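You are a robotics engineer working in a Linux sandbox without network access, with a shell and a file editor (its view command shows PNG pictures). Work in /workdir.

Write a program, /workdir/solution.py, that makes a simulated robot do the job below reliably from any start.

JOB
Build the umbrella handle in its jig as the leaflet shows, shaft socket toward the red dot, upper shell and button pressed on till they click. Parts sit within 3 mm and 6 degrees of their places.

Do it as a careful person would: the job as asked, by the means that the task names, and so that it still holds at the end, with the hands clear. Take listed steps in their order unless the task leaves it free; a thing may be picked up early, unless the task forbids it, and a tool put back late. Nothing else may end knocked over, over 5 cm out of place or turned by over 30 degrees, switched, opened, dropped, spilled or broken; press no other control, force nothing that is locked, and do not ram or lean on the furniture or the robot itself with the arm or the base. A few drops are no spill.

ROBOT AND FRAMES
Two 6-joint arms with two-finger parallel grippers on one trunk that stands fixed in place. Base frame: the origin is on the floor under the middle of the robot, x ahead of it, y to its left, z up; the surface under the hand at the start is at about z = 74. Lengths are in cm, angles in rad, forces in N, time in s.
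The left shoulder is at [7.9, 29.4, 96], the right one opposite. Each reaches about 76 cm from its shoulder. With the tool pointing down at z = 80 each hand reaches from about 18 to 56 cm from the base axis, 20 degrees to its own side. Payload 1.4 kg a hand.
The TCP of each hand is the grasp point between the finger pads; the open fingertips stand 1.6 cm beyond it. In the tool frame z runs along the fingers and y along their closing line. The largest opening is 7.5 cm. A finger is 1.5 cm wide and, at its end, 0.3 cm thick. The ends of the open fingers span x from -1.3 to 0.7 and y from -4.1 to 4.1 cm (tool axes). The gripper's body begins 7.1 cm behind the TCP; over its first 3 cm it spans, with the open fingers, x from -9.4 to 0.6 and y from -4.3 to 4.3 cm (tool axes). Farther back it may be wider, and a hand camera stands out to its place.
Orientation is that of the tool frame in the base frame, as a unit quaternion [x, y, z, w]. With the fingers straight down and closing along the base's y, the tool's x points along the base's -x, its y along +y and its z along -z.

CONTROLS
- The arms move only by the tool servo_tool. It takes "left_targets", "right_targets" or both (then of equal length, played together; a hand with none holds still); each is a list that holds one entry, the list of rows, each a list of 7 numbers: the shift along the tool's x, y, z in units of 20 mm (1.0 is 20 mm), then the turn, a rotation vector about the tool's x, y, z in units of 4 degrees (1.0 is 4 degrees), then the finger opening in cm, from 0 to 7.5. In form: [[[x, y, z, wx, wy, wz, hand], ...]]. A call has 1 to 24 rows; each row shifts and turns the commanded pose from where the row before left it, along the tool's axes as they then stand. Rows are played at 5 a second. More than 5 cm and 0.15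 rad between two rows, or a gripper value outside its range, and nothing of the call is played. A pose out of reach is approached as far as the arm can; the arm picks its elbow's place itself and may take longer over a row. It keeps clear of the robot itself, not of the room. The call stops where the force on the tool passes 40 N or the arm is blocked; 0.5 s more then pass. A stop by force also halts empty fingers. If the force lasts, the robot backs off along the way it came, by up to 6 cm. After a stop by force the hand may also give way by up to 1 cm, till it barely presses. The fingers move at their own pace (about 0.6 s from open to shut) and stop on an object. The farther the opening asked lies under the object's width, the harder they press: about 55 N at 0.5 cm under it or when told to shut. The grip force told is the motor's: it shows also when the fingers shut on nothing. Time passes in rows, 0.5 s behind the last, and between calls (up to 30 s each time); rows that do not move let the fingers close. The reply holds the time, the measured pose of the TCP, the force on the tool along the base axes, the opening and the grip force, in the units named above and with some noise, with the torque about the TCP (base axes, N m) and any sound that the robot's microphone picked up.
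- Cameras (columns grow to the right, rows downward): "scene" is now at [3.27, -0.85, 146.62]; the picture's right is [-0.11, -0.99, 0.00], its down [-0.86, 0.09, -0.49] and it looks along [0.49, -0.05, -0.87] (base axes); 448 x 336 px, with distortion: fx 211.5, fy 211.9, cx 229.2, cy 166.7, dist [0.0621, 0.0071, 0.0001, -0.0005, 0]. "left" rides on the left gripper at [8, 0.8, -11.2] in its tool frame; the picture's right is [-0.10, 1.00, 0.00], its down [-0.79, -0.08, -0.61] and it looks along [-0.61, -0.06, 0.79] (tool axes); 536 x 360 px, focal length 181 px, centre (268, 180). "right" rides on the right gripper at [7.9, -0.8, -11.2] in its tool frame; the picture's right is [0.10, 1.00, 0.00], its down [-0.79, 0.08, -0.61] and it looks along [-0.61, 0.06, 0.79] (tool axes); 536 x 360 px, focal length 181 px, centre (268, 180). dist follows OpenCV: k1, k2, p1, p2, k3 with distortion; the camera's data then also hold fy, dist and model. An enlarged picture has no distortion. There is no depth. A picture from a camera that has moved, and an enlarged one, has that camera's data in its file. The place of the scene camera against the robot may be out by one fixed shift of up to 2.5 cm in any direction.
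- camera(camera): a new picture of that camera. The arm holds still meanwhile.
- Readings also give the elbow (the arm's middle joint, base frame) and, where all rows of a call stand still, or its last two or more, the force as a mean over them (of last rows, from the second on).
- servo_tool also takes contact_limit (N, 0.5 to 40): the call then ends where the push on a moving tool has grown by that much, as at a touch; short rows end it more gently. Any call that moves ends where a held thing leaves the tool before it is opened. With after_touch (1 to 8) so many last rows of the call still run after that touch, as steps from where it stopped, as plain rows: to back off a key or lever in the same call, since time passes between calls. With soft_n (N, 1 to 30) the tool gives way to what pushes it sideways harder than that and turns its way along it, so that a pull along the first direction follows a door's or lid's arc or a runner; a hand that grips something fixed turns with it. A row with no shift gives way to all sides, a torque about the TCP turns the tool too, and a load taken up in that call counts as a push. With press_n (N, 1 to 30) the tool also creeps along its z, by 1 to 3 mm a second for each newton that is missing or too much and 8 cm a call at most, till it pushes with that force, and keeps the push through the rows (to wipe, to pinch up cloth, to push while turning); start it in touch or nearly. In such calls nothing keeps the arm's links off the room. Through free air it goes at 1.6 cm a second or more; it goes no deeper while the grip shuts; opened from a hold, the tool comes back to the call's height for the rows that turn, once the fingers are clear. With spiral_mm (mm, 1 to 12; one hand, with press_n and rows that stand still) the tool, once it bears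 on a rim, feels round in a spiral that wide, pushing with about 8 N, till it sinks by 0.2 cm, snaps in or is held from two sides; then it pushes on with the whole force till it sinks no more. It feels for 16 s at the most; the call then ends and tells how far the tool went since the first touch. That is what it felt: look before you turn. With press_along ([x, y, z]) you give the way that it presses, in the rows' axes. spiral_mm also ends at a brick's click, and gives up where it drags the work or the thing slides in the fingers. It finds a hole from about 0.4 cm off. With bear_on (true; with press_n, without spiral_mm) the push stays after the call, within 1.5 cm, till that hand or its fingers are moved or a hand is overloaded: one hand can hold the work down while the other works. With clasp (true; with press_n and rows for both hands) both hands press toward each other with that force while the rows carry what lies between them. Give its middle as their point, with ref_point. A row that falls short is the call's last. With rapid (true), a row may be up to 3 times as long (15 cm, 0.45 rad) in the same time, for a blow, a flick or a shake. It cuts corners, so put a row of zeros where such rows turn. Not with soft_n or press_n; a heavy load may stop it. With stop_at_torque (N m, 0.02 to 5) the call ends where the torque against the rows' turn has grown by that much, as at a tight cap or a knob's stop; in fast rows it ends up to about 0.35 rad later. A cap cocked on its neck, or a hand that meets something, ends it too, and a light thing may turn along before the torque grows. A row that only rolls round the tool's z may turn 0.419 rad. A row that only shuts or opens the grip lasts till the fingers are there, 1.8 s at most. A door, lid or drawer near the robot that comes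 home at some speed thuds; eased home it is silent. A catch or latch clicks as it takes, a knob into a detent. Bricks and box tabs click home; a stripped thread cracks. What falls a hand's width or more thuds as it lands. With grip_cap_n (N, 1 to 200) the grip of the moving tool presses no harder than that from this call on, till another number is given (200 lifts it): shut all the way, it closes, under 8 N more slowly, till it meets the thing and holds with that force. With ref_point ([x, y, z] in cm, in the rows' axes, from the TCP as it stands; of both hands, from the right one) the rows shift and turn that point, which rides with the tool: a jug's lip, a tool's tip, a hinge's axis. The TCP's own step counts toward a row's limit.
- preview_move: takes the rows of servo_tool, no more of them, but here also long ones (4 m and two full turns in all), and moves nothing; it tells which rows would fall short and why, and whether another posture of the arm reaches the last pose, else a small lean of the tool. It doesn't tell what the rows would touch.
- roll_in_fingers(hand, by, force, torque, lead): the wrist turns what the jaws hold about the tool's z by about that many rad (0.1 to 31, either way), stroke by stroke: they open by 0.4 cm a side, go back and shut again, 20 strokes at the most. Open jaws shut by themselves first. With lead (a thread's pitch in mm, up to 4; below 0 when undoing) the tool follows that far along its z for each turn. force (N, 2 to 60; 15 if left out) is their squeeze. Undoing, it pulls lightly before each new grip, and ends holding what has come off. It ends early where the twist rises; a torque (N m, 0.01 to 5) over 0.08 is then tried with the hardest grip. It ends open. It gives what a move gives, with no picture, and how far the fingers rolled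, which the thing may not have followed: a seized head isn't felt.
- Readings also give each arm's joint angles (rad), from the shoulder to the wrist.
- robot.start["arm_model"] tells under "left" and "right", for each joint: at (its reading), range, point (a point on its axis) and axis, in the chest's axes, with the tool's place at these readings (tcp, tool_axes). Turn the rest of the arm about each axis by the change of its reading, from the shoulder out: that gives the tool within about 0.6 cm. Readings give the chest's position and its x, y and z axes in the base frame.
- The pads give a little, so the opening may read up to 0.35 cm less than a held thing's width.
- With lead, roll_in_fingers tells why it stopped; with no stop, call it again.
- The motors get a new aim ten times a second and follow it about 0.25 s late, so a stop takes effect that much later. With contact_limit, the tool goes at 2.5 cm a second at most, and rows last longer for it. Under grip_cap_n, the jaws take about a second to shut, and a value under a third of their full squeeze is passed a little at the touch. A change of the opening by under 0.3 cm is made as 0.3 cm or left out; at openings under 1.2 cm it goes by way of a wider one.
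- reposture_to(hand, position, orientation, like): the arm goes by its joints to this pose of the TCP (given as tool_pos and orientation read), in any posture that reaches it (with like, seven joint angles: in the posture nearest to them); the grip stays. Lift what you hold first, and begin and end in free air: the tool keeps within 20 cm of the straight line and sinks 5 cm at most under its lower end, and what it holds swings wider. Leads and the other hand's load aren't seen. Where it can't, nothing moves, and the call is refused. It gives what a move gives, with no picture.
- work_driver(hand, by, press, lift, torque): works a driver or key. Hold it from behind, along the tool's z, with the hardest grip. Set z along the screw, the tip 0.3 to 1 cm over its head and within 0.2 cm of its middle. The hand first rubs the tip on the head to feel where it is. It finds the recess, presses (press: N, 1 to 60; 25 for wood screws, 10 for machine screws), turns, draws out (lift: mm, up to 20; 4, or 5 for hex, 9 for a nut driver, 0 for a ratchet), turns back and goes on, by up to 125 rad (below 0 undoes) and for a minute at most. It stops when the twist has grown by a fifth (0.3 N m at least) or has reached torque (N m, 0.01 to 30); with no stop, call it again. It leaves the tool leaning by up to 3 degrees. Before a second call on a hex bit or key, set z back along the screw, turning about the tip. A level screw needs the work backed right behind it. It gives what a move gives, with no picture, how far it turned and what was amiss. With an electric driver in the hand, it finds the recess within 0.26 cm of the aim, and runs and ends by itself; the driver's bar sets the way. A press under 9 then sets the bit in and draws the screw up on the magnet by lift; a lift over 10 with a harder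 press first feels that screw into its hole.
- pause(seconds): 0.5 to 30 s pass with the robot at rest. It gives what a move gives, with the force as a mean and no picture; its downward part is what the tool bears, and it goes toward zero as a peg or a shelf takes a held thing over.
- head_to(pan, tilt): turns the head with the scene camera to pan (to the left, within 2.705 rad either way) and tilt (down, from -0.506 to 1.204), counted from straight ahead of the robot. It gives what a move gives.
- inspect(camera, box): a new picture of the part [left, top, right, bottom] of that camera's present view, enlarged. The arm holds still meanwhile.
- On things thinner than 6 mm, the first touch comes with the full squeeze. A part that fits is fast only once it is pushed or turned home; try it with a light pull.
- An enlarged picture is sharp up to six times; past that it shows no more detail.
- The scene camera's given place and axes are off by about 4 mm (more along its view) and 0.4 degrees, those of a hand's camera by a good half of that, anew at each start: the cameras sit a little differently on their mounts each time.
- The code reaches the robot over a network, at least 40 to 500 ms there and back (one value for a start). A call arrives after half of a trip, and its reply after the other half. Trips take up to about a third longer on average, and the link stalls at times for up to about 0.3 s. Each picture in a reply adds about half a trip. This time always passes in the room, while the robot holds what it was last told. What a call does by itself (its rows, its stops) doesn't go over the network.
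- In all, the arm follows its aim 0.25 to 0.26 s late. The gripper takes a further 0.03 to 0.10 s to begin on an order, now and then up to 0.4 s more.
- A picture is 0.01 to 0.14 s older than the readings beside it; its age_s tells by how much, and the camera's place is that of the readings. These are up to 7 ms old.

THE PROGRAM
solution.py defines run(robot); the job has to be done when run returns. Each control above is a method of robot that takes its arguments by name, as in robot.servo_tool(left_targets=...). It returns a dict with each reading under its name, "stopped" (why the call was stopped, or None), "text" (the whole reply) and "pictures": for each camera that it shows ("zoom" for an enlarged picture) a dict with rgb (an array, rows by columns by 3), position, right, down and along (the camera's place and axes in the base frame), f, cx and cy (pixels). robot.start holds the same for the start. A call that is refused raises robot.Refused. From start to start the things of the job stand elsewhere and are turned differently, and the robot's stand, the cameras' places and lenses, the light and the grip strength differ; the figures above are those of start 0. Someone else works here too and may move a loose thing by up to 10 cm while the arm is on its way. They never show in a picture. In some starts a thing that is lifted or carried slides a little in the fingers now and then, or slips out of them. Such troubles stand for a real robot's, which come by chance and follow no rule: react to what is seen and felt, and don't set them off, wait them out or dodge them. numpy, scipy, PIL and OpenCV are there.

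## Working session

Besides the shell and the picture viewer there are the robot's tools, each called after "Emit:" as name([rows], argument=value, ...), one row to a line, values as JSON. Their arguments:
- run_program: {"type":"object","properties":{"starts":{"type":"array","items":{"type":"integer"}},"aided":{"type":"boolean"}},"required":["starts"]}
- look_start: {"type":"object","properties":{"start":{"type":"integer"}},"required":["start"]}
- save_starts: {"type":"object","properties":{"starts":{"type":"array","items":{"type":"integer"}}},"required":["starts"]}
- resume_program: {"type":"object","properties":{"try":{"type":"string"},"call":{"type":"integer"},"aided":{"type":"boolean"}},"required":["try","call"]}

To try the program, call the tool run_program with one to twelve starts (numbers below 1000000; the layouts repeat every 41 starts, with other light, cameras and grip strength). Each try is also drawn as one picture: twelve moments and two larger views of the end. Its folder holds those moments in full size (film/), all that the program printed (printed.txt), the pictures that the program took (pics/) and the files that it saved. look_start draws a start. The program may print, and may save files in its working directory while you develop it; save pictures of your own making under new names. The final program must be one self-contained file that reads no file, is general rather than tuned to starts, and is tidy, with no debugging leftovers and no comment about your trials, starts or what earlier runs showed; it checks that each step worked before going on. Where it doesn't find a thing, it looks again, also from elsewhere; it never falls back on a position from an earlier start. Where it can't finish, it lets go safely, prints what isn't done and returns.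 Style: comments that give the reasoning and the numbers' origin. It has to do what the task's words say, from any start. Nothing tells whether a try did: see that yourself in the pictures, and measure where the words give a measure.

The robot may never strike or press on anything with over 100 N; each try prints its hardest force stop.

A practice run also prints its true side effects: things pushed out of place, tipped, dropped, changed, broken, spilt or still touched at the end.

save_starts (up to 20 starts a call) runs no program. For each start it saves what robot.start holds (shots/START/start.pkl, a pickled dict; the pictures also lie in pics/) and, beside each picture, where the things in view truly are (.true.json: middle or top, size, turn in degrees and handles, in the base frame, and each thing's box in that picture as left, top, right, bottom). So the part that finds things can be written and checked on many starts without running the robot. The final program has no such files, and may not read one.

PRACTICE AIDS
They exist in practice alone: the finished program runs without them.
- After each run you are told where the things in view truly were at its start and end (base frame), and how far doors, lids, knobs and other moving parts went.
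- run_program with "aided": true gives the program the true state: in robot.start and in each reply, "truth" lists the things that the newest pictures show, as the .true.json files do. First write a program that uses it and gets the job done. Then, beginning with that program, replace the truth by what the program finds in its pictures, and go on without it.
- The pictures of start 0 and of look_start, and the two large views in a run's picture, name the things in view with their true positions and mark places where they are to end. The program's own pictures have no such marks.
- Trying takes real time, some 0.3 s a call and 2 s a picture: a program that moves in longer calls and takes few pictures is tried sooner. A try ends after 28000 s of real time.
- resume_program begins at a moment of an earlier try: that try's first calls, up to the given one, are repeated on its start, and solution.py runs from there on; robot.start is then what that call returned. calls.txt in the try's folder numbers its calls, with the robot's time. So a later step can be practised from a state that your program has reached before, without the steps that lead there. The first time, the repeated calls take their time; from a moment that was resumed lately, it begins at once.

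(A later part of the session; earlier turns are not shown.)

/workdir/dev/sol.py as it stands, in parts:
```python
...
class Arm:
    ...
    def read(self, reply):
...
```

Emit:
run_program(starts=[284,285,287,294,298,303,304,307,312,317])

```text
start 284: the program ran to its end; ended at 761 s after 509 calls; force stops 0; side effects: none; picture: runs/051_start284/film.png
truly, at the start (base frame, cm): blue lower shell middle [51.2, -13.5, 75.2], turned 137.0 degrees; cream shaft socket middle [31.5, -43.5, 75.0], turned 24.0 degrees; steel spring middle [30.7, -12.2, 74.4], turned 123.0 degrees; white catch middle [37.9, -33.4, 74.5], turned 62.0 degrees; yellow lock block middle [59.3, -50.1, 74.8], turned -62.0 degrees; black strap eye middle [38.5, -26.5, 74.5], turned 2.0 degrees; blue upper shell middle [39.5, -45.7, 75.0], turned -96.0 degrees; red button middle [32.5, -32.4, 74.6], turned -173.0 degrees; blue parts box middle [33.0, -66.0, 76.0], turned -86.0 degrees; yellow parts box middle [43.0, -66.0, 76.0], turned -93.0 degrees
truly, at the end (base frame, cm): blue lower shell middle [49.0, -28.5, 76.2], turned -90.0 degrees; cream shaft socket middle [49.0, -32.3, 76.4], turned -91.0 degrees; steel spring middle [49.0, -28.1, 75.8], turned 59.0 degrees; white catch middle [49.0, -28.7, 76.8], turned -92.0 degrees; yellow lock block middle [49.1, -26.0, 76.2], turned 90.0 degrees; black strap eye middle [49.0, -23.6, 75.9], turned -90.0 degrees; blue upper shell middle [49.0, -28.5, 77.4], turned -90.0 degrees; red button middle [49.0, -28.2, 78.6], turned 152.0 degrees; blue parts box middle [33.0, -66.0, 76.0], turned -86.0 degrees; yellow parts box middle [43.0, -66.0, 76.0], turned -93.0 degrees
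truly, parts that move: small brown carton left bottom flap turns from 90 (shut) to 0 (open) degrees: 0 at the start, 0 to 0 on the way, 0 at the end; small brown carton left wall turns from 90 (shut) to 0 (open) degrees: 2 at the start, 2 to 2 on the way, 2 at the end; small brown carton front bottom flap turns from 90 (shut) to 0 (open) degrees: 0 at the start, 0 to 0 on the way, 0 at the end; small brown carton left top flap turns from 90 (shut) to 0 (open) degrees: 0 at the start, 0 to 0 on the way, 0 at the end; small brown carton front top flap turns from 90 (shut) to 0 (open) degrees: 0 at the start, 0 to 0 on the way, 0 at the end
shaft socket: the shaft socket is not where it was
The handle is built.
calls 509 clock 760 real 1113 cpu 83

start 285: the program ran to its end; ended at 1044 s after 627 calls; force stops 0; side effects: none; picture: runs/051_start285/film.png
truly, at the start (base frame, cm): blue lower shell middle [47.6, 24.1, 75.2], turned 151.0 degrees; cream shaft socket middle [50.3, -1.4, 75.0], turned 175.0 degrees; white catch middle [40.5, 9.8, 74.5], turned -170.0 degrees; yellow lock block middle [41.1, -8.8, 74.8], turned -32.0 degrees; black strap eye middle [42.5, 2.6, 74.5], turned 64.0 degrees; blue upper shell middle [69.9, 2.2, 75.0], turned 100.0 degrees; red button middle [42.9, -3.2, 74.6], turned -43.0 degrees; leaflet middle [68.4, 27.3, 87.3], turned -45.0 degrees; blue parts box middle [66.5, -26.9, 76.0], turned -41.0 degrees
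truly, at the end (base frame, cm): blue lower shell middle [51.2, 11.0, 76.2], turned -45.0 degrees; cream shaft socket middle [53.9, 8.3, 76.4], turned -45.0 degrees; white catch middle [51.3, 10.8, 76.8], turned -45.0 degrees; yellow lock block middle [49.4, 12.7, 76.2], turned 135.0 degrees; black strap eye middle [47.7, 14.5, 75.9], turned -46.0 degrees; blue upper shell middle [51.2, 11.0, 77.4], turned -45.0 degrees; red button middle [51.0, 11.2, 78.6], turned -40.0 degrees
truly, parts that move: light switch rocker turns from -7 (shut) to 7 (open) degrees: 7 at the start, 7 to 7 on the way, 7 at the end; small brown carton left bottom flap turns from 90 (shut) to 0 (open) degrees: 0 at the start, 0 to 0 on the way, 0 at the end; small brown carton front bottom flap turns from 90 (shut) to 0 (open) degrees: 0 at the start, 0 to 0 on the way, 0 at the end; small brown carton left wall turns from 90 (shut) to 0 (open) degrees: 2 at the start, 2 to 2 on the way, 2 at the end; small brown carton left top flap turns from 90 (shut) to 0 (open) degrees: 0 at the start, 0 to 0 on the way, 0 at the end; small brown carton back bottom flap turns from 90 (shut) to 0 (open) degrees: 0 at the start, 0 to 0 on the way, 0 at the end; small brown carton back wall turns from 90 (shut) to 0 (open) degrees: 178 at the start, 178 to 178 on the way, 178 at the end
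lower shell: the lower shell is not where it was
The handle is built.
calls 627 clock 1044 real 1482 cpu 117

start 287: the program ran to its end; ended at 1050 s after 534 calls; force stops 0; side effects: none; picture: runs/051_start287/film.png
truly, at the start (base frame, cm): blue lower shell middle [39.1, 14.7, 75.2], turned -83.0 degrees; cream shaft socket middle [57.9, -17.4, 75.0], turned -81.0 degrees; steel spring middle [32.9, 13.7, 74.4], turned 82.0 degrees; white catch middle [40.3, 4.7, 74.5], turned 95.0 degrees; yellow lock block middle [41.3, -6.4, 74.8], turned -123.0 degrees; black strap eye middle [48.1, -6.3, 74.5], turned 150.0 degrees; blue upper shell middle [38.1, -15.7, 75.0], turned 112.0 degrees; red button middle [31.6, 1.4, 74.6], turned -105.0 degrees; small brown carton left bottom flap middle [39.0, -51.5, 74.9], turned to 0.0 degrees (shut 90.0, open 0.0); blue parts box middle [38.0, -31.0, 76.0], turned -86.0 degrees; small brown carton front bottom flap middle [38.6, -55.0, 74.2], turned to 0.0 degrees (shut 90.0, open 0.0); small brown carton left wall middle [48.0, -51.5, 74.9], turned to 2.0 degrees (shut 90.0, open 0.0); yellow parts box middle [48.0, -31.0, 76.0], turned -93.0 degrees; small brown carton middle [48.0, -55.0, 74.2], turned -90.0 degrees; small brown carton back bottom flap middle [38.6, -72.0, 75.2], turned to 0.0 degrees (shut 90.0, open 0.0); small brown carton left top flap middle [57.0, -51.5, 74.9], turned to 0.0 degrees (shut 90.0, open 0.0)
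truly, at the end (base frame, cm): blue lower shell middle [54.0, 6.5, 76.2], turned -90.0 degrees; cream shaft socket middle [54.0, 2.7, 76.4], turned -90.0 degrees; white catch middle [54.0, 6.2, 76.8], turned -91.0 degrees; yellow lock block middle [54.0, 8.9, 76.2], turned -90.0 degrees; black strap eye middle [54.0, 11.5, 75.9], turned -87.0 degrees; blue upper shell middle [54.0, 6.5, 77.4], turned -90.0 degrees; red button middle [54.0, 6.8, 78.6], turned -18.0 degrees; small brown carton left bottom flap middle [39.0, -51.5, 74.9], turned to 0.0 degrees (shut 90.0, open 0.0); small brown carton front bottom flap middle [38.6, -55.0, 74.2], turned to 0.0 degrees (shut 90.0, open 0.0); blue parts box middle [38.0, -31.0, 76.0], turned -86.0 degrees; small brown carton back bottom flap middle [38.6, -72.0, 75.2], turned to 0.0 degrees (shut 90.0, open 0.0); small brown carton left wall middle [48.0, -51.5, 74.9], turned to 2.0 degrees (shut 90.0, open 0.0); small brown carton middle [48.0, -55.0, 74.2], turned -90.0 degrees
truly, parts that move: small brown carton left bottom flap turns from 90 (shut) to 0 (open) degrees: 0 at the start, 0 to 0 on the way, 0 at the end; small brown carton front bottom flap turns from 90 (shut) to 0 (open) degrees: 0 at the start, 0 to 0 on the way, 0 at the end; small brown carton left wall turns from 90 (shut) to 0 (open) degrees: 2 at the start, 2 to 2 on the way, 2 at the end; small brown carton back bottom flap turns from 90 (shut) to 0 (open) degrees: 0 at the start, 0 to 0 on the way, 0 at the end; small brown carton left top flap turns from 90 (shut) to 0 (open) degrees: 0 at the start, 0 to 0 on the way, 0 at the end; small brown carton front top flap turns from 90 (shut) to 0 (open) degrees: 0 at the start, 0 to 0 on the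 way, 0 at the end
shaft socket: the shaft socket is not where it was
The handle is built.
calls 534 clock 1050 real 1376 cpu 80

start 294: the program ran to its end; ended at 1149 s after 670 calls; force stops 0; side effects: none; picture: runs/051_start294/film.png
truly, at the start (base frame, cm): blue lower shell middle [25.3, 19.4, 75.2], turned 138.0 degrees; cream shaft socket middle [34.3, 12.0, 75.0], turned 7.0 degrees; white catch middle [32.9, 20.6, 74.5], turned 26.0 degrees; yellow lock block middle [20.1, 17.3, 74.8], turned 148.0 degrees; black strap eye middle [54.4, 2.7, 74.5], turned 85.0 degrees; blue upper shell middle [49.3, -3.7, 75.0], turned 130.0 degrees; red button middle [36.9, 4.9, 74.6], turned 2.0 degrees; leaflet middle [58.5, 32.5, 87.3], turned -47.0 degrees; blue parts box middle [59.4, -19.8, 76.0], turned -41.0 degrees
truly, at the end (base frame, cm): blue lower shell middle [44.2, 18.1, 76.2], turned -45.0 degrees; cream shaft socket middle [46.8, 15.5, 76.4], turned -46.0 degrees; white catch middle [44.3, 18.0, 76.8], turned -44.0 degrees; yellow lock block middle [42.4, 19.9, 76.2], turned 135.0 degrees; black strap eye middle [40.7, 21.6, 75.9], turned -45.0 degrees; blue upper shell middle [44.2, 18.1, 77.4], turned -46.0 degrees; red button middle [44.0, 18.3, 78.6], turned -2.0 degrees
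truly, parts that move: small brown carton left bottom flap turns from 90 (shut) to 0 (open) degrees: 0 at the start, 0 to 0 on the way, 0 at the end; small brown carton front bottom flap turns from 90 (shut) to 0 (open) degrees: 0 at the start, 0 to 0 on the way, 0 at the end; small brown carton left wall turns from 90 (shut) to 0 (open) degrees: 2 at the start, 2 to 2 on the way, 2 at the end; small brown carton left top flap turns from 90 (shut) to 0 (open) degrees: 0 at the start, 0 to 0 on the way, 0 at the end
The handle is built.
calls 670 clock 1149 real 1591 cpu 94

start 298: the program ran to its end; ended at 895 s after 565 calls; force stops 0; side effects: none; picture: runs/051_start298/film.png
truly, at the start (base frame, cm): blue lower shell middle [43.1, 18.6, 75.2], turned 142.0 degrees; cream shaft socket middle [46.9, -9.3, 75.0], turned 171.0 degrees; steel spring middle [37.7, -5.3, 74.4], turned 15.0 degrees; white catch middle [42.8, 1.1, 74.5], turned -8.0 degrees; yellow lock block middle [30.1, 18.4, 74.8], turned 101.0 degrees; black strap eye middle [35.7, 9.9, 74.5], turned 45.0 degrees; blue upper shell middle [46.0, -18.1, 75.0], turned -146.0 degrees; red button middle [30.6, -12.4, 74.6], turned -151.0 degrees; blue parts box middle [33.0, -36.0, 76.0], turned -86.0 degrees; yellow parts box middle [43.0, -36.0, 76.0], turned -93.0 degrees; green parts box middle [53.0, -36.0, 76.0], turned -88.0 degrees; leaflet middle [72.4, 1.5, 87.3], turned -90.0 degrees
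truly, at the end (base frame, cm): blue lower shell middle [49.0, 1.5, 76.2], turned -90.0 degrees; cream shaft socket middle [49.1, -2.2, 76.4], turned -89.0 degrees; steel spring middle [49.1, 1.9, 75.8], turned 14.0 degrees; white catch middle [49.0, 1.4, 76.8], turned -92.0 degrees; yellow lock block middle [49.0, 4.0, 76.2], turned 90.0 degrees; black strap eye middle [49.0, 6.5, 75.9], turned -89.0 degrees; blue upper shell middle [49.0, 1.5, 77.4], turned -89.0 degrees; red button middle [49.0, 1.8, 78.6], turned -124.0 degrees; small brown carton left bottom flap middle [34.0, -56.5, 74.9], turned to 0.0 degrees (shut 90.0, open 0.0); small brown carton front bottom flap middle [33.6, -60.0, 74.2], turned to 0.0 degrees (shut 90.0, open 0.0); blue parts box middle [33.0, -36.0, 76.0], turned -86.0 degrees; small brown carton left wall middle [43.0, -56.5, 74.9], turned to 2.0 degrees (shut 90.0, open 0.0); small brown carton middle [43.0, -60.0, 74.2], turned -90.0 degrees; yellow parts box middle [43.0, -36.0, 76.0], turned -93.0 degrees; small brown carton back bottom flap middle [33.6, -77.0, 75.2], turned to 0.0 degrees (shut 90.0, open 0.0); small brown carton left top flap middle [52.0, -56.5, 74.9], turned to 0.0 degrees (shut 90.0, open 0.0)
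truly, parts that move: small brown carton left bottom flap turns from 90 (shut) to 0 (open) degrees: 0 at the start, 0 to 0 on the way, 0 at the end; small brown carton left wall turns from 90 (shut) to 0 (open) degrees: 2 at the start, 2 to 2 on the way, 2 at the end; small brown carton front bottom flap turns from 90 (shut) to 0 (open) degrees: 0 at the start, 0 to 0 on the way, 0 at the end; small brown carton left top flap turns from 90 (shut) to 0 (open) degrees: 0 at the start, 0 to 0 on the way, 0 at the end; small brown carton back bottom flap turns from 90 (shut) to 0 (open) degrees: 0 at the start, 0 to 0 on the way, 0 at the end
The handle is built.
calls 565 clock 895 real 1277 cpu 84

start 303: the program ran to its end; ended at 846 s after 531 calls; force stops 0; side effects: none; picture: runs/051_start303/film.png
truly, at the start (base frame, cm): blue lower shell middle [40.6, 16.8, 75.2], turned -33.0 degrees; cream shaft socket middle [41.9, 7.0, 75.0], turned 94.0 degrees; steel spring middle [35.5, 7.7, 74.4], turned 143.0 degrees; white catch middle [38.1, -3.0, 74.5], turned 1.0 degrees; yellow lock block middle [32.5, 18.6, 74.8], turned 71.0 degrees; black strap eye middle [43.9, 0.8, 74.5], turned 95.0 degrees; blue upper shell middle [55.0, -16.1, 75.0], turned 148.0 degrees; red button middle [44.1, -3.7, 74.6], turned -20.0 degrees; small brown carton left bottom flap middle [39.0, -51.5, 74.9], turned to 0.0 degrees (shut 90.0, open 0.0); blue parts box middle [38.0, -31.0, 76.0], turned -86.0 degrees; small brown carton front bottom flap middle [38.6, -55.0, 74.2], turned to 0.0 degrees (shut 90.0, open 0.0); small brown carton left wall middle [48.0, -51.5, 74.9], turned to 2.0 degrees (shut 90.0, open 0.0); yellow parts box middle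 [48.0, -31.0, 76.0], turned -93.0 degrees; small brown carton left top flap middle [57.0, -51.5, 74.9], turned to 0.0 degrees (shut 90.0, open 0.0); small brown carton back bottom flap middle [38.6, -72.0, 75.2], turned to 0.0 degrees (shut 90.0, open 0.0); green parts box middle [58.0, -31.0, 76.0], turned -88.0 degrees
truly, at the end (base frame, cm): blue lower shell middle [54.0, 6.5, 76.2], turned -90.0 degrees; cream shaft socket middle [54.1, 2.7, 76.4], turned -90.0 degrees; steel spring middle [54.1, 6.7, 75.8], turned 136.0 degrees; white catch middle [54.0, 6.3, 76.8], turned -89.0 degrees; yellow lock block middle [54.1, 8.9, 76.2], turned 90.0 degrees; black strap eye middle [54.1, 11.5, 75.9], turned -93.0 degrees; blue upper shell middle [54.0, 6.5, 77.4], turned -90.0 degrees; red button middle [54.0, 6.8, 78.6], turned 2.0 degrees; small brown carton left bottom flap middle [39.0, -51.5, 74.9], turned to 0.0 degrees (shut 90.0, open 0.0); small brown carton front bottom flap middle [38.6, -55.0, 74.2], turned to 0.0 degrees (shut 90.0, open 0.0); small brown carton back bottom flap middle [38.6, -72.0, 75.2], turned to 0.0 degrees (shut 90.0, open 0.0); blue parts box middle [38.0, -31.0, 76.0], turned -86.0 degrees; small brown carton left wall middle [48.0, -51.5, 74.9], turned to 2.0 degrees (shut 90.0, open 0.0)
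truly, parts that move: small brown carton left bottom flap turns from 90 (shut) to 0 (open) degrees: 0 at the start, 0 to 0 on the way, 0 at the end; small brown carton front bottom flap turns from 90 (shut) to 0 (open) degrees: 0 at the start, 0 to 0 on the way, 0 at the end; small brown carton left wall turns from 90 (shut) to 0 (open) degrees: 2 at the start, 2 to 2 on the way, 2 at the end; small brown carton left top flap turns from 90 (shut) to 0 (open) degrees: 0 at the start, 0 to 0 on the way, 0 at the end; small brown carton back bottom flap turns from 90 (shut) to 0 (open) degrees: 0 at the start, 0 to 0 on the way, 0 at the end; small brown carton front top flap turns from 90 (shut) to 0 (open) degrees: 0 at the start, 0 to 0 on the way, 0 at the end
The handle is built.
calls 531 clock 846 real 1191 cpu 77

start 304: the program ran to its end; ended at 1393 s after 790 calls; force stops 0; side effects: none; picture: runs/051_start304/film.png
truly, at the start (base frame, cm): blue lower shell middle [35.3, 20.6, 75.2], turned -28.0 degrees; cream shaft socket middle [55.7, 9.9, 75.0], turned 129.0 degrees; white catch middle [55.0, 0.3, 74.5], turned -105.0 degrees; yellow lock block middle [70.1, 4.8, 74.8], turned -153.0 degrees; black strap eye middle [39.3, 8.3, 74.5], turned -171.0 degrees; blue upper shell middle [28.8, 12.5, 75.0], turned 106.0 degrees; red button middle [46.5, 3.8, 74.6], turned 113.0 degrees; leaflet middle [62.4, 34.2, 87.3], turned -43.0 degrees
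truly, at the end (base frame, cm): blue lower shell middle [47.7, 21.5, 76.2], turned -45.0 degrees; cream shaft socket middle [50.4, 18.8, 76.4], turned -45.0 degrees; white catch middle [47.9, 21.4, 76.8], turned -44.0 degrees; black strap eye middle [44.2, 25.0, 75.9], turned -46.0 degrees; blue upper shell middle [47.7, 21.5, 77.4], turned -45.0 degrees; red button middle [47.5, 21.7, 78.6], turned 122.0 degrees
truly, parts that move: small brown carton left bottom flap turns from 90 (shut) to 0 (open) degrees: 0 at the start, 0 to 0 on the way, 0 at the end; small brown carton front bottom flap turns from 90 (shut) to 0 (open) degrees: 0 at the start, 0 to 0 on the way, 0 at the end; small brown carton left wall turns from 90 (shut) to 0 (open) degrees: 2 at the start, 2 to 2 on the way, 2 at the end; small brown carton left top flap turns from 90 (shut) to 0 (open) degrees: 0 at the start, 0 to 0 on the way, 0 at the end
strap eye: the strap eye is not where it was
The handle is built.
calls 790 clock 1392 real 1879 cpu 123

start 307: the program ran to its end; ended at 1394 s after 723 calls; force stops 0; side effects: none; picture: runs/051_start307/film.png
truly, at the start (base frame, cm): blue lower shell middle [37.8, 8.3, 75.2], turned -176.0 degrees; cream shaft socket middle [42.2, 1.2, 75.0], turned 13.0 degrees; white catch middle [44.2, 19.5, 74.5], turned 91.0 degrees; yellow lock block middle [44.0, -4.0, 74.8], turned 175.0 degrees; black strap eye middle [55.0, 17.8, 74.5], turned 151.0 degrees; blue upper shell middle [64.8, -7.5, 75.0], turned -137.0 degrees; leaflet middle [71.3, 21.7, 87.3], turned -45.0 degrees
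truly, at the end (base frame, cm): blue lower shell middle [54.8, 7.5, 76.2], turned -45.0 degrees; cream shaft socket middle [57.4, 4.9, 76.4], turned -45.0 degrees; white catch middle [54.9, 7.4, 76.8], turned -45.0 degrees; yellow lock block middle [53.1, 9.2, 76.2], turned -45.0 degrees; black strap eye middle [51.2, 11.0, 75.9], turned -45.0 degrees; blue upper shell middle [54.8, 7.5, 77.4], turned -45.0 degrees; red button middle [54.6, 7.7, 78.6], turned 158.0 degrees
truly, parts that move: light switch rocker turns from -7 (shut) to 7 (open) degrees: 7 at the start, 7 to 7 on the way, 7 at the end; small brown carton left bottom flap turns from 90 (shut) to 0 (open) degrees: 0 at the start, 0 to 0 on the way, 0 at the end; small brown carton front bottom flap turns from 90 (shut) to 0 (open) degrees: 0 at the start, 0 to 0 on the way, 0 at the end; small brown carton left wall turns from 90 (shut) to 0 (open) degrees: 2 at the start, 2 to 2 on the way, 2 at the end; small brown carton left top flap turns from 90 (shut) to 0 (open) degrees: 0 at the start, 0 to 0 on the way, 0 at the end
catch: the catch is not where it was
catch: the left arm was stopped: stopped in row 7 (left hand): the held thing left the tool; the commanded pose is now the measured one
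The handle is built.
calls 723 clock 1393 real 1814 cpu 117

start 312: the program ran to its end; ended at 889 s after 588 calls; force stops 0; side effects: none; picture: runs/051_start312/film.png
truly, at the start (base frame, cm): blue lower shell middle [32.2, 14.3, 75.2], turned -85.0 degrees; cream shaft socket middle [37.9, 5.5, 75.0], turned -109.0 degrees; steel spring middle [19.6, 13.3, 74.4], turned 52.0 degrees; white catch middle [45.9, 4.3, 74.5], turned -153.0 degrees; yellow lock block middle [49.9, -12.0, 74.8], turned 20.0 degrees; black strap eye middle [46.3, -1.4, 74.5], turned 62.0 degrees; blue upper shell middle [56.2, 7.0, 75.0], turned -6.0 degrees; red button middle [68.4, 1.8, 74.6], turned 162.0 degrees; leaflet middle [57.9, 32.1, 87.3], turned -44.0 degrees; blue parts box middle [59.4, -19.8, 76.0], turned -41.0 degrees
truly, at the end (base frame, cm): blue lower shell middle [44.2, 18.0, 76.2], turned -45.0 degrees; cream shaft socket middle [46.8, 15.4, 76.4], turned -45.0 degrees; steel spring middle [44.1, 18.2, 75.8], turned -68.0 degrees; white catch middle [44.3, 17.9, 76.8], turned -45.0 degrees; yellow lock block middle [42.5, 19.8, 76.2], turned 135.0 degrees; black strap eye middle [40.7, 21.5, 75.9], turned -44.0 degrees; blue upper shell middle [44.2, 18.0, 77.4], turned -45.0 degrees; red button middle [44.0, 18.2, 78.6], turned 166.0 degrees; light switch rocker middle [48.5, 62.6, 124.3], turned to 7.0 degrees (shut -7.0, open 7.0)
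truly, parts that move: light switch rocker turns from -7 (shut) to 7 (open) degrees: 7 at the start, 7 to 7 on the way, 7 at the end; small brown carton left bottom flap turns from 90 (shut) to 0 (open) degrees: 0 at the start, 0 to 0 on the way, 0 at the end; small brown carton front bottom flap turns from 90 (shut) to 0 (open) degrees: 0 at the start, 0 to 0 on the way, 0 at the end; small brown carton left wall turns from 90 (shut) to 0 (open) degrees: 2 at the start, 2 to 2 on the way, 2 at the end; small brown carton left top flap turns from 90 (shut) to 0 (open) degrees: 0 at the start, 0 to 0 on the way, 0 at the end
The handle is built.
calls 588 clock 888 real 1274 cpu 88

start 317: the program ran to its end; ended at 124 s after 58 calls; force stops 0; side effects: none; picture: runs/051_start317/film.png
truly, at the start (base frame, cm): blue lower shell middle [41.6, -17.4, 75.2], turned -160.0 degrees; cream shaft socket middle [67.7, -25.9, 75.0], turned -179.0 degrees; white catch middle [54.5, 3.3, 74.5], turned 112.0 degrees; yellow lock block middle [29.8, 1.7, 74.8], turned 174.0 degrees; black strap eye middle [51.2, -12.9, 74.5], turned 86.0 degrees; blue upper shell middle [62.2, -14.8, 75.0], turned 61.0 degrees; red button middle [37.0, -4.2, 74.6], turned -44.0 degrees
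truly, at the end (base frame, cm): blue lower shell middle [41.6, -17.4, 75.2], turned -160.0 degrees; cream shaft socket middle [67.7, -25.9, 75.0], turned -179.0 degrees; white catch middle [54.5, 3.3, 74.5], turned 112.0 degrees; yellow lock block middle [29.8, 1.7, 74.8], turned 174.0 degrees; black strap eye middle [51.2, -12.9, 74.5], turned 86.0 degrees; blue upper shell middle [62.2, -14.8, 75.0], turned 61.0 degrees; red button middle [37.0, -4.2, 74.6], turned -44.0 degrees
looking round: the left arm was stopped: stopped in row 22 (left hand): the arm was blocked; the commanded pose is now the measured one
Giving up: the left arm was stopped: stopped in row 22 (left hand): the arm was blocked; the commanded pose is now the measured one
Not in place: lower shell, shaft socket, strap eye, lock block, spring, catch, upper shell, button
calls 58 clock 124 real 174 cpu 31
```

```bash
cd /workdir; grep -vE ' gl ' runs/051_start317/log.txt | sed -E 's/  */ /g' | cut -c1-220 | head -90; cat runs/051_start317/calls.txt | tr '\n' ';' | cut -c1-1500
```

```text
[ 0 0.0] >> build 
[ 0 0.0] >> survey 
[ 0 0.0] >> calibrate left
[ 1 2.7] grip 1.5 gap 1.5 moved [0.01 0.03 0.13]
[ 3 5.5] grip 4.5 gap 4.51 moved [0.01 0. 0.02]
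[ 5 8.3] grip 7.5 gap 7.49 moved [-0.04 -0.02 0.06]
[ 6 8.3] << calibrate True
[ 6 8.3] >> calibrate right
[ 7 11.3] grip 1.5 gap 1.5 moved [-0.01 -0.06 0.06]
[ 9 14.1] grip 4.5 gap 4.48 moved [ 0.02 -0.02 0.01]
[ 11 17.1] grip 7.5 gap 7.46 moved [ 0.01 -0.01 0.01]
[ 12 17.1] << calibrate True
[ 17 41.1] >> take_overview 
[ 29 41.1] >> find scene jig
[ 29 41.1] << find True
[ 29 41.1] >> find scene jig
[ 29 41.1] << find True
[ 29 41.1] #001 scene leaflet ok sup 1.00 col 1.00 share 0.66 chi 3.6 d 92 off [ 6.348 3.322 -0.25 ] [-0.5 -0.1 0.1] 
[ 29 41.1] >> find scene lower shell
[ 29 41.1] << find True
[ 29 41.1] >> find scene upper shell
[ 29 41.1] << find True
[ 29 41.1] >> find scene button
[ 29 41.1] << find True
[ 29 41.1] >> find scene strap eye
[ 29 41.1] << find True
[ 29 41.1] >> find scene lock block
[ 29 41.1] << find True
[ 29 41.1] >> find scene catch
[ 29 41.1] << find True
[ 29 41.1] >> find scene shaft socket
[ 29 41.1] << find True
[ 29 41.1] >> find scene spring
[ 29 41.1] << find True
[ 29 41.1] >> learn_errors left
[ 29 41.1] >> misses_jig left
[ 29 41.1] >> travel left [48.3 3.3 92.8]
[ 30 68.4] servo_tool left {} STOP stopped in row 22 (left hand): the arm was blocked; the commanded pose is now the measured one ['stops so far: 1', 'stopped in row 22 (left hand): the arm was blocked; the commanded pos
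[ 30 68.4] << TROUBLE in travel the left arm was stopped: stopped in row 22 (left hand): the arm was blocked; the commanded pose is now the measured one
[ 30 68.4] << TROUBLE in misses_jig the left arm was stopped: stopped in row 22 (left hand): the arm was blocked; the commanded pose is now the measured one
[ 30 68.4] << TROUBLE in learn_errors the left arm was stopped: stopped in row 22 (left hand): the arm was blocked; the commanded pose is now the measured one
[ 30 68.4] << TROUBLE in survey the left arm was stopped: stopped in row 22 (left hand): the arm was blocked; the commanded pose is now the measured one
[ 30 68.4] >> survey 
[ 30 68.4] >> calibrate left
[ 31 71.2] servo_tool left {} ['stops so far: 1'] pos [36.38, 44.97, 97.95] F [-0.7, -0.7, -0.7] gap 1.5 0.1
[ 31 71.2] grip 1.5 gap 1.5 moved [ 0.02 -0.01 0.09]
[ 33 73.9] servo_tool left {} ['stops so far: 1'] pos [36.39, 44.99, 98.03] F [-0.79, -0.79, -0.64] gap 4.48 0.1
[ 33 73.9] grip 4.5 gap 4.48 moved [0.01 0.02 0.08]
[ 35 76.7] servo_tool left {} ['stops so far: 1'] pos [36.39, 44.99, 98.08] F [-0.33, -0.48, -0.77] gap 7.49 0.1
[ 35 76.7] grip 7.5 gap 7.49 moved [0. 0. 0.05]
[ 36 76.7] << calibrate True
[ 36 76.7] >> calibrate right
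[ 37 80.3] servo_tool right {} ['stops so far: 1'] pos [14.55, -51.63, 101.14] F [-0.27, 0.02, -0.24] gap 1.54 0.1
[ 37 80.3] grip 1.5 gap 1.54 moved [ 0.07 -0.1 0.14]
[ 39 82.9] servo_tool right {} ['stops so far: 1'] pos [14.6, -51.67, 101.18] F [-0.54, 1.21, -1.23] gap 4.54 0.0
[ 39 82.9] grip 4.5 gap 4.54 moved [ 0.05 -0.04 0.04]
[ 41 85.6] servo_tool right {} ['stops so far: 1'] pos [14.65, -51.76, 101.27] F [-0.52, 0.91, -0.79] gap 7.49 0.0
[ 41 85.6] grip 7.5 gap 7.49 moved [ 0.05 -0.09 0.09]
[ 42 85.6] << calibrate True
[ 43 91.5] servo_tool left {} ['stops so far: 1'] pos [14.43, 51.55, 100.86] F [0.59, 0.32, -0.09] gap 7.49 0.1
[ 43 91.5] >> take_overview 
[ 55 91.5] >> find scene jig
[ 55 91.5] << find True
[ 55 91.5] >> find scene jig
[ 55 91.5] << find True
[ 55 91.5] #002 scene leaflet ok sup 1.00 col 1.00 share 0.66 chi 3.9 d 92 off [ 6.262 3.245 -0.166] [-0.7 0. 0.1] 
[ 55 91.5] >> find scene lower shell
[ 55 91.5] << find True
[ 55 91.5] >> find scene upper shell
[ 55 91.5] << find True
[ 55 91.5] >> find scene button
[ 55 91.5] << find True
[ 55 91.5] >> find scene strap eye
[ 55 91.5] << find True
[ 55 91.5] >> find scene lock block
[ 55 91.5] << find True
[ 55 91.5] >> find scene catch
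[ 55 91.5] << find True
[ 55 91.5] >> find scene shaft socket
[ 55 91.5] << find True
[ 55 91.5] >> find scene spring
[ 55 91.5] << find True
[ 55 91.5] >> learn_errors left
[ 55 91.5] >> misses_jig left
[ 55 91.5] >> travel left [48. 3.3 92.8]
[ 56 114.0] reposture_to right {'hand': 'left', 'position': [14.334228005762768, 51.436898083226154, 100.99999870621141], 'like': [-1.203, 0.019, 0.0, 1.693, 1.431, 1.567, 0.003], 'orientation': [-0.5646424733990352, 0.8
[ 57 119.2] servo_tool left {} STOP stopped in row 22 (left hand): the arm was blocked; the commanded pose is now the measured one ['stops so far: 2', 'stopped in row 22 (left hand): the arm was blocked; the commanded po
[ 57 119.2] << TROUBLE in travel the left arm was stopped: stopped in row 22 (left hand): the arm was blocked; the commanded pose is now the measured one
[ 57 119.2] << TROUBLE in misses_jig the left arm was stopped: stopped in row 22 (left hand): the arm was blocked; the commanded pose is now the measured one
[ 57 119.2] << TROUBLE in learn_errors the left arm was stopped: stopped in row 22 (left hand): the arm was blocked; the commanded pose is now the measured one
1 2.7 s servo_tool;2 3.1 s inspect;3 5.5 s servo_tool;4 6.0 s inspect;5 8.3 s servo_tool;6 8.7 s inspect;7 11.3 s servo_tool;8 11.7 s inspect;9 14.1 s servo_tool;10 14.4 s inspect;11 17.1 s servo_tool;12 17.6 s inspect;13 23.6 s servo_tool;14 29.3 s servo_tool;15 30.9 s servo_tool;16 36.6 s servo_tool;17 41.1 s servo_tool;18 41.6 s inspect;19 42.1 s inspect;20 42.7 s inspect;21 43.3 s inspect;22 43.9 s inspect;23 44.5 s inspect;24 45.1 s inspect;25 45.6 s inspect;26 46.2 s inspect;27 46.8 s inspect;28 47.4 s inspect;29 48.0 s inspect;30 68.4 s servo_tool;31 71.2 s servo_tool;32 71.6 s inspect;33 73.9 s servo_tool;34 74.4 s inspect;35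 76.7 s servo_tool;36 77.1 s inspect;37 80.3 s servo_tool;38 80.7 s inspect;39 82.9 s servo_tool;40 83.3 s inspect;41 85.6 s servo_tool;42 86.0 s inspect;43 91.5 s servo_tool;44 91.8 s inspect;45 92.5 s inspect;46 93.1 s inspect;47 93.8 s inspect;48 94.4 s inspect;49 95.0 s inspect;50 95.6 s inspect;51 96.2 s inspect;52 96.8 s inspect;53 97.4 s inspect;54 98.0 s inspect;55 98.6 s inspect;56 114.0 s reposture_to;57 119.2 s servo_tool;58 124.3 s servo_tool;
```

View /workdir/runs/051_start317/film.png

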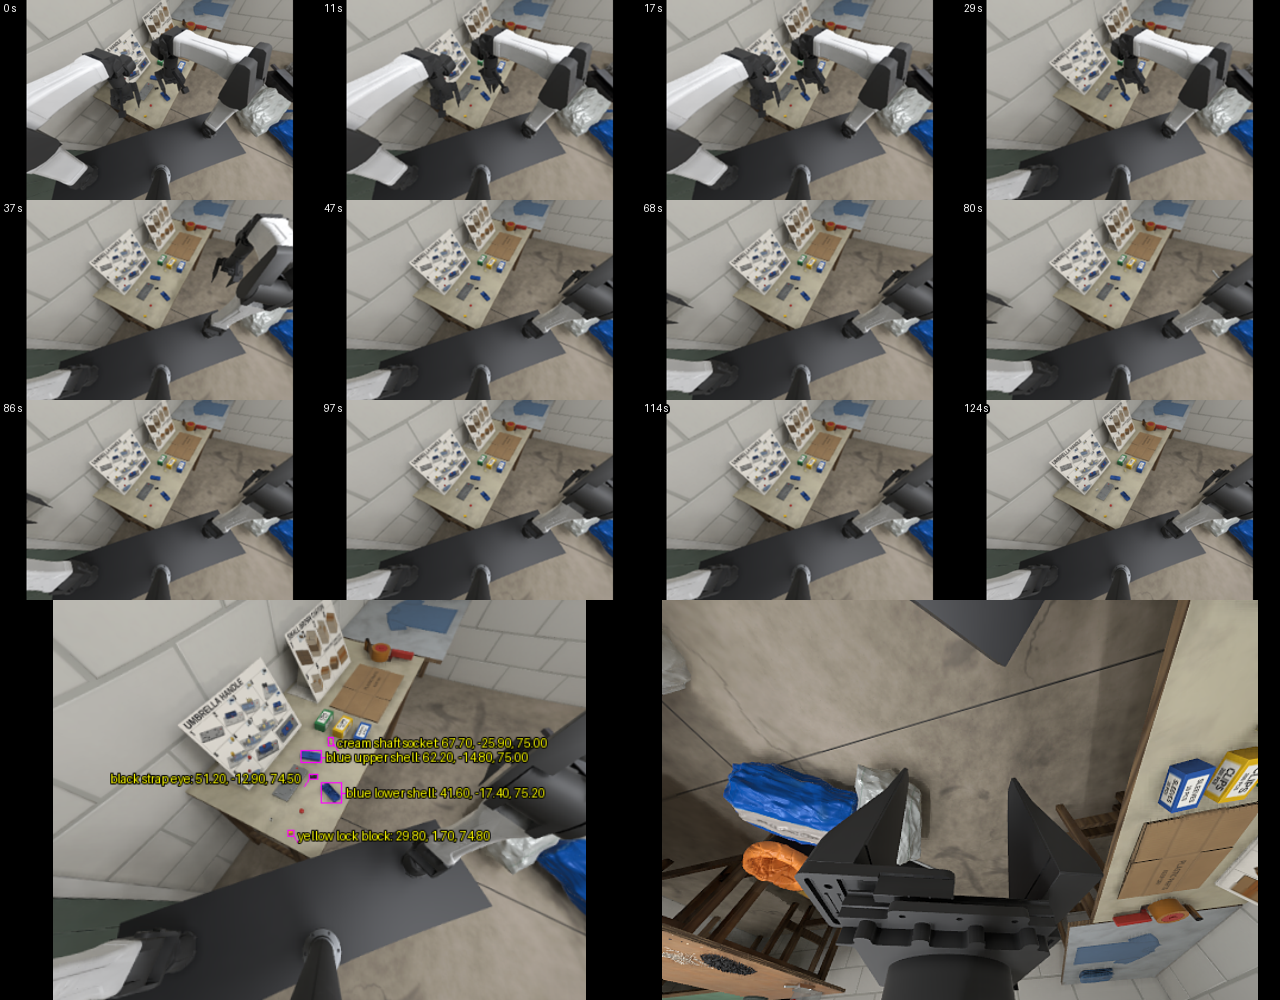

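```bash
cd /workdir; cat src/60_arms.py
```

```text
# ----------------------------------------------------------------------------
# Arms
# ----------------------------------------------------------------------------

class Trouble(Exception):
    """A step did not go as planned, and is worth another try."""


class Lost(Exception):
    """The job cannot go on."""


def nearest_rotation(matrix):
    return Rotation.from_matrix(matrix).as_matrix()


def camera_pose(picture):
    axes = np.c_[picture['right'], picture['down'], picture['along']]
    return pose(nearest_rotation(axes), picture['position'])


def raised(poses, height):
    return shift(z=height) @ poses


class Chain:
    """An arm's six joints after the robot's own model; works on many postures at once."""

    ELBOW, ROLL = 2, 5
    # The elbow is straight at 0.24 rad. Within 0.3 rad of that, a newton along the arm
    # hardly shows at the motors: the hand shakes, and friction passes for a large force.
    LEAST_BEND = 0.54
    # N m for each rad that a motor trails its aim, as the force readings tell.
    STIFFNESS = np.array([80, 80, 80, 12, 12, 12])
    # The robot takes an arm that is 10 cm off its aim for blocked.
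    MOST_LAG = 9.9

    def __init__(self, model, chest):
        self.real = [i for i, axis in enumerate(model['axis']) if any(axis)]
        self.at = np.array(model['at'])[self.real]
        self.low, self.high = np.array(model['range'])[self.real].T
        self.low[self.ELBOW] = 0.3
        self.points = apply(chest, np.array(model['point'])[self.real])
        self.axes = unit(np.array(model['axis'])[self.real]) @ chest[:3, :3].T
        self.home = chest @ pose(nearest_rotation(np.transpose(model['tool_axes'])), model['tcp'])
        self.foot = self.points[0, :2]

    def forward(self, joints):
        """The tool's poses, and a point on each joint's axis and that axis."""
        moved = np.tile(np.eye(4), (len(joints), 1, 1))
        points, axes = [], []
        for point, axis, angles in zip(self.points, self.axes, (joints - self.at).T):
            points.append(moved[:, :3, :3] @ point + moved[:, :3, 3])
            axes.append(moved[:, :3, :3] @ axis)
            cross, angles = skew(axis), angles[:, None, None]
            step = np.tile(np.eye(4), (len(joints), 1, 1))
            step[:, :3, :3] += np.sin(angles) * cross + (1 - np.cos(angles)) * (cross @ cross)
            step[:, :3, 3] = point - step[:, :3, :3] @ point
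            moved = moved @ step
        return moved @ self.home, np.stack(points, 1), np.stack(axes, 1)

    def slopes(self, joints):
        """The tool's poses, and their motion in tool axes for a turn of each joint."""
        tools, points, axes = self.forward(joints)
        shifts = np.cross(axes, tools[:, None, :3, 3] - points)
        motion = np.concatenate([shifts @ tools[:, :3, :3], axes @ tools[:, :3, :3]], 2)
        return tools, motion.transpose(0, 2, 1)

    def solve(self, goals, joints=None):
        """Joint angles for these tool poses, and whether each is reached."""
        if joints is None:
            # From a middle posture with the tool down, turned and rolled toward the goal.
            away = goals[:, :2, 3] - self.foot
            bearing = np.arctan2(away[:, 1], away[:, 0])
            joints = np.tile([0, 0.5, 1.5, 1.0, np.pi / 2, 0], (len(goals), 1))
            joints[:, 0] = -bearing
            rest = np.linalg.inv(self.forward(joints)[0]) @ goals
            joints[:, self.ROLL] = -np.arctan2(rest[:, 1, 0] - rest[:, 0, 1], rest[:, 0, 0] + rest[:, 1, 1])
        joints = np.clip(np.broadcast_to(joints, (len(goals), 6)), self.low, self.high)
        # A radian counts as 20 cm, about the hand's length.
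        scale = np.array([1, 1, 1, 20, 20, 20.0])
        for _ in range(25):
            tools, motion = self.slopes(joints)
            rest = np.linalg.inv(tools) @ goals
            miss = np.c_[rest[:, :3, 3], rot_vector(rest[:, :3, :3])] * scale
            if np.abs(miss).max() < 1e-3:
                break
            across = motion.transpose(0, 2, 1) * scale
            step = np.linalg.solve(across @ across.transpose(0, 2, 1) + 0.1 * np.eye(6),
                                   across @ miss[..., None])[..., 0]
            step /= np.maximum(1, np.abs(step).max(1, keepdims=True) / 0.4)
            joints = np.clip(joints + step, self.low, self.high)
        return joints, np.abs(miss).max(1) < 0.02

    def strain(self, joints):
        """A cost that grows near the joints' ends and with a straight elbow."""
        spare = np.minimum(joints - self.low, self.high - joints)
        return (np.sum(np.maximum(0, 1 - spare / 0.2) ** 2, 1) * 4
                + np.maximum(0, (1.1, 0.85) - joints[:, [self.ELBOW]]) ** 2 @ (9, 60))

    def bearing_down(self, joints, push):
        """The aims with which the fingertips push straight down from these postures, with push N.

        An aim straight below them would also push sideways, up to as hard.
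        """
        tools, points, axes = self.forward(joints)
        tips = tools[:, None, :3] @ (0, 0, 1.4, 1)
        torques = np.sum(axes * np.cross(tips - points, (0, 0, -0.01 * push)), 2)
        return self.forward(np.clip(joints + torques / self.STIFFNESS, self.low + 0.03, self.high - 0.03))[0]

    def softness(self, joints):
        """A cost that grows where a push of 20 N needs an aim more than the greatest lag away."""
        lags = np.linalg.norm((self.bearing_down(joints, 20) - self.forward(joints)[0])[:, :3, 3], axis=1)
        return 0.4 * np.maximum(0, lags - self.MOST_LAG)

    def loads(self, joints):
        """Each joint's torque in N m from the weight beyond it, with guessed masses."""
        tools, points, axes = (each[0] for each in self.forward(joints[None]))
        masses = [(points[1:3].mean(0), 1.4), (points[2:4].mean(0), 1.0), (points[4], 0.45),
                  (points[5], 0.4), (apply(tools, (-4, 0, -10)), 0.6)]
        return np.array([sum(axes[i] @ np.cross(place - points[i], (0, 0, -0.098 * mass))
                             for place, mass in masses[max(i - 1, 0):]) for i in range(6)])


class Arm:
    """One arm: where its hand truly is, as a frame of the belief, and how to move it.

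    The joints stand off their readings by a fixed offset, by a give under
    weight and by a rest that changes with the posture.
    """

    OFFSET, GIVE, REST = 0.03, 0.003, 0.004
    SPREAD = np.repeat([OFFSET, GIVE, REST], 6)
    OPEN = 7.5

    def __init__(self, robot, belief, side):
        self.robot, self.belief, self.side = robot, belief, side
        start = robot.start
        chest = pose(nearest_rotation(np.transpose(start['chest axes'])), start['chest position'])
        self.chain = Chain(start['arm_model'][side], chest)
        self.errors, self.slot = np.zeros(18), belief.enrol(self, self.SPREAD)
        self.joints = np.array(start[side + '_joint angles'])[self.chain.real]
        self.read(start)
        self.aim, self.aim_known, self.opening = self.reading, True, self.OPEN
        mount = inverse(self.reading) @ camera_pose(start['pictures'][side])
        self.camera = Camera(self, mount, np.repeat([0.25, 0.003], 3), side, start)
        self.held, self.hold, self.snapped = None, None, False

    def read(self, reply):
        matrix = Rotation.from_quat(reply[self.side + '_orientation']).as_matrix()
        self.gap, self.angles = reply[self.side + '_finger_gap'], reply[self.side + '_joint angles']
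        self.reading, before = pose(matrix, reply[self.side + '_tool_pos']), self.joints
        self.joints = self.chain.solve(self.reading[None], before)[0][0]
        # Even the least move takes up the gears' play anew.
        keep = 0.95 * np.exp(-np.linalg.norm(self.joints - before))
        self.errors[12:] *= keep
        rest = slice(self.slot.start + 12, self.slot.stop)
        self.belief.loosen(rest, np.full(6, self.REST * np.sqrt(1 - keep ** 2)), keep)

    def bend(self, joints):
        """The motion from read to true hand at these joint readings, and its slope."""
        by_error = np.hstack([np.eye(6), np.diag(self.chain.loads(joints)), np.eye(6)])
        tools, motion = self.chain.slopes(np.array([joints, joints + by_error @ self.errors]))
        return tools[1] @ inverse(tools[0]), motion[1] @ by_error

    def locate(self):
        bend, by_error = self.bend(self.joints)
        slope = np.zeros((6, len(self.belief.covariance)))
        slope[:, self.slot] = by_error
        return bend @ self.reading, slope

    @property
    def pose(self):
        return self.bend(self.joints)[0] @ self.reading

    def correct(self, step):
        self.errors += step

    def forget(self):
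        self.errors[:] = 0
        self.belief.loosen(self.slot, self.SPREAD, keep=0.0)

    def offsets(self):
        """How far the joints stand off their readings now; good to 2 mm for other postures."""
        return self.errors[:6] + self.errors[6:12] * self.chain.loads(self.joints) + self.errors[12:]

    def solve(self, goals, near=None):
        """Joint readings that put the hand truly at these poses, and whether each is reached."""
        off = self.offsets()
        joints, reached = self.chain.solve(goals, None if near is None else near + off)
        joints = joints - off
        reached &= np.all((joints > self.chain.low) & (joints < self.chain.high), 1)
        # With a little to spare for corrections.
        return joints, reached & (joints[:, Chain.ELBOW] > Chain.LEAST_BEND + 0.08)

    def as_read(self, goal, near=None):
        """What the readings will say when the hand is truly at goal."""
        joints = self.joints if near is None else near
        for _ in range(2):
            reading = inverse(self.bend(joints)[0]) @ goal
            joints = self.chain.solve(reading[None], joints)[0][0]
        if joints[Chain.ELBOW] < Chain.LEAST_BEND:
            raise Trouble(f'the {self.side} arm would have to stretch too far')
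        return reading

    def play(self, aims, openings=None, **options):
        """Aims at these poses in turn, one a row; returns the last reply."""
        rows = []
        for aim, self.opening in zip(aims, openings or [self.opening] * len(aims)):
            whole = between(self.aim, aim)
            # A row may shift by 5 cm and turn by 0.15 rad at the most.
            for left in range(int(max(np.linalg.norm(whole[:3]) / 4.5, np.linalg.norm(whole[3:]) / 0.14)), -1, -1):
                step = between(self.aim, aim) / (left + 1)
                self.aim = self.aim @ nudge(step)
                rows.append(np.r_[step[:3] / 2, np.degrees(step[3:]) / 4, self.opening].tolist())
        for first in range(0, len(rows), 24):
            reply = self.robot.servo_tool(**{self.side + '_targets': [rows[first:first + 24]]}, **options)
            self.read(reply)
            self.snapped |= 'snap' in reply['text']
            short = 'out of reach' in reply['text']
            if reply['stopped'] or short:
                # The robot has chosen its own aim, within a centimetre or two of the hand.
                self.aim, self.aim_known = self.reading, False
            if reply['stopped']:
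                raise Trouble(f"the {self.side} arm was stopped: {reply['stopped']}")
            if short and (first + 24 < len(rows) or np.linalg.norm((aims[-1] - self.aim)[:3, 3]) > 1.5):
                raise Trouble(f'the {self.side} arm fell short')
        return reply

    def reset_aim(self):
        """Rows only shift the robot's aim; after a stop this sets it outright. For free air only."""
        if self.aim_known:
            return
        try:
            self.read(self.robot.reposture_to(
                hand=self.side, position=self.aim[:3, 3].tolist(), like=list(self.angles),
                orientation=Rotation.from_matrix(self.aim[:3, :3]).as_quat().tolist()))
            self.aim_known = True
        except self.robot.Refused:
            # It is tried again at the next halt.
            pass

    def glide(self, aim, pace=0.8, rest=3):
        """Aims along a straight line at up to pace cm a row, then rests; the joints need a second."""
        step = between(self.aim, aim)
        count = int(np.ceil(max(np.linalg.norm(step[:3]), 20 * np.linalg.norm(step[3:]), 1e-3) / pace))
        aims = [self.aim @ nudge(step * (row + 1) / count) for row in range(count)]
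        return self.play(aims + [aim] * rest)

    def move(self, goal, **options):
        return self.glide(self.as_read(goal), **options)

    def rise(self, height):
        """Takes off any push and lifts the hand straight."""
        # The shoulder starts late, which would draw the hand 2 mm inward.
        outward = unit(self.reading[:2, 3] - self.chain.foot)
        self.glide(shift(*0.2 * outward, 0.4) @ self.reading, rest=0)
        self.glide(raised(self.aim, height), pace=0.6)

    def grip(self, opening, **options):
        """Changes the opening gently. The aim goes to where the hand is, so that it stays there."""
        steps = np.linspace(min(self.gap, self.OPEN), opening, 2 + int(abs(opening - self.gap) / 1.5))
        openings = [*steps[1:], opening, opening, opening]
        return self.play([raised(self.reading, 0.15)] * len(openings), openings, **options)

    def fingers(self):
        """Both fingers as (shape, pose in the hand)."""
        return [(shape, shift(y=side * self.gap / 2)) for side, shape in FINGERS.items()]


class Camera(Frame):
    """A camera as a frame of the belief; table is the bare table's colour as it sees it."""

    def __init__(self, arm_or_head, mount, spread, name, start):
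        super().__init__(arm_or_head.belief, arm_or_head, mount, spread)
        lens = start['pictures'][name]
        self.name, self.f, self.centre = name, lens['f'], np.array([lens['cx'], lens['cy']])
        self.size = np.array(lens['rgb'].shape[1::-1])
        self.table = commonest_colour(lens['rgb'][::4, ::4])

    def box(self, points, margin):
        """The least box that shows these points with a margin in cm, at most six times enlarged."""
        seen = apply(inverse(self.pose), points)
        if seen[:, 2].min() < 1:
            return None
        pixels = self.f * seen[:, :2] / seen[:, 2:] + self.centre
        middle = (pixels.min(0) + pixels.max(0)) / 2
        span = np.ptp(pixels, axis=0) + 2 * margin * self.f / seen[:, 2].mean()
        size = self.size * np.clip((span / self.size).max(), 1 / 5.9, 1)
        corner = np.clip(middle - size / 2, 0, self.size - size)
        return [int(value) for value in (*corner, *(corner + size))]
```

```bash
cd /workdir; grep -E "STOP" runs/051_start317/log.txt | sed -E 's/.*pos \[/pos [/' | cut -c1-200; ls runs/051_start317/pics | head -80 | tr '\n' ' '; ls shots | tr '\n' ' '; python - <<'E'
import glob,json,os,numpy as np,cv2
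fs=sorted(glob.glob('/workdir/runs/051_start317/pics/*_zoom.png'))
ims=[cv2.imread(fs[i]) for i in (18,20)]
print(fs[18],fs[20], open(fs[20][:-3]+'json').read())
if os.path.exists('/workdir/tmp/a.png'): os.remove('/workdir/tmp/a.png')
cv2.imwrite('/workdir/tmp/a.png',np.hstack(ims))
E
ls shots/30 shots/30/* | head -20
```

```text
pos [36.36, 44.98, 97.86] F [0.8, 0.6, -0.5] gap 7.49 0.0
pos [36.53, 44.81, 97.8] F [0.3, -0.2, -0.5] gap 7.49 0.0
000_left.json 000_left.png 000_right.json 000_right.png 000_scene.json 000_scene.png 002_zoom.json 002_zoom.png 005_zoom.json 005_zoom.png 007_zoom.json 007_zoom.png 010_zoom.json 010_zoom.png 012_zoom.json 012_zoom.png 015_zoom.json 015_zoom.png 024_zoom.json 024_zoom.png 025_zoom.json 025_zoom.png 027_zoom.json 027_zoom.png 028_zoom.json 028_zoom.png 029_zoom.json 029_zoom.png 030_zoom.json 030_zoom.png 031_zoom.json 031_zoom.png 032_zoom.json 032_zoom.png 033_zoom.json 033_zoom.png 034_zoom.json 034_zoom.png 035_zoom.json 035_zoom.png 037_zoom.json 037_zoom.png 041_zoom.json 041_zoom.png 044_zoom.json 044_zoom.png 046_zoom.json 046_zoom.png 049_zoom.json 049_zoom.png 051_zoom.json 051_zoom.png 054_zoom.json 054_zoom.png 057_zoom.json 057_zoom.png 058_zoom.json 058_zoom.png 059_zoom.json 059_zoom.png 060_zoom.json 060_zoom.png 061_zoom.json 061_zoom.png 062_zoom.json 062_zoom.png 063_zoom.json 063_zoom.png 064_zoom.json 064_zoom.png 065_zoom.json 065_zoom.png 067_zoom.json 067_zoom.png 068_zoom.json 068_zoom.png 069_zoom.json 069_zoom.png 0 1 10 11 12 13 14 15 16 17 18 19 2 20 21 22 23 24 25 26 27 28 29 3 30 31 32 33 34 35 36 37 38 39 4 5 6 7 8 9 /workdir/runs/051_start317/pics/041_zoom.png /workdir/runs/051_start317/pics/046_zoom.png {"position": [28.67, 39.57, 107.96], "right": [-0.65, 0.7548, -0.0876], "down": [0.4863, 0.5019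, 0.7153], "along": [0.5839, 0.4224, -0.6932], "f": 692.1, "cx": 252.7, "cy": 195.3, "age_s": 0.027}
shots/30/start.pkl

shots/30:
pics
start.pkl

shots/30/pics:
000_left.json
000_left.png
000_left.true.json
000_right.json
000_right.png
000_right.true.json
000_scene.json
000_scene.png
000_scene.true.json
```

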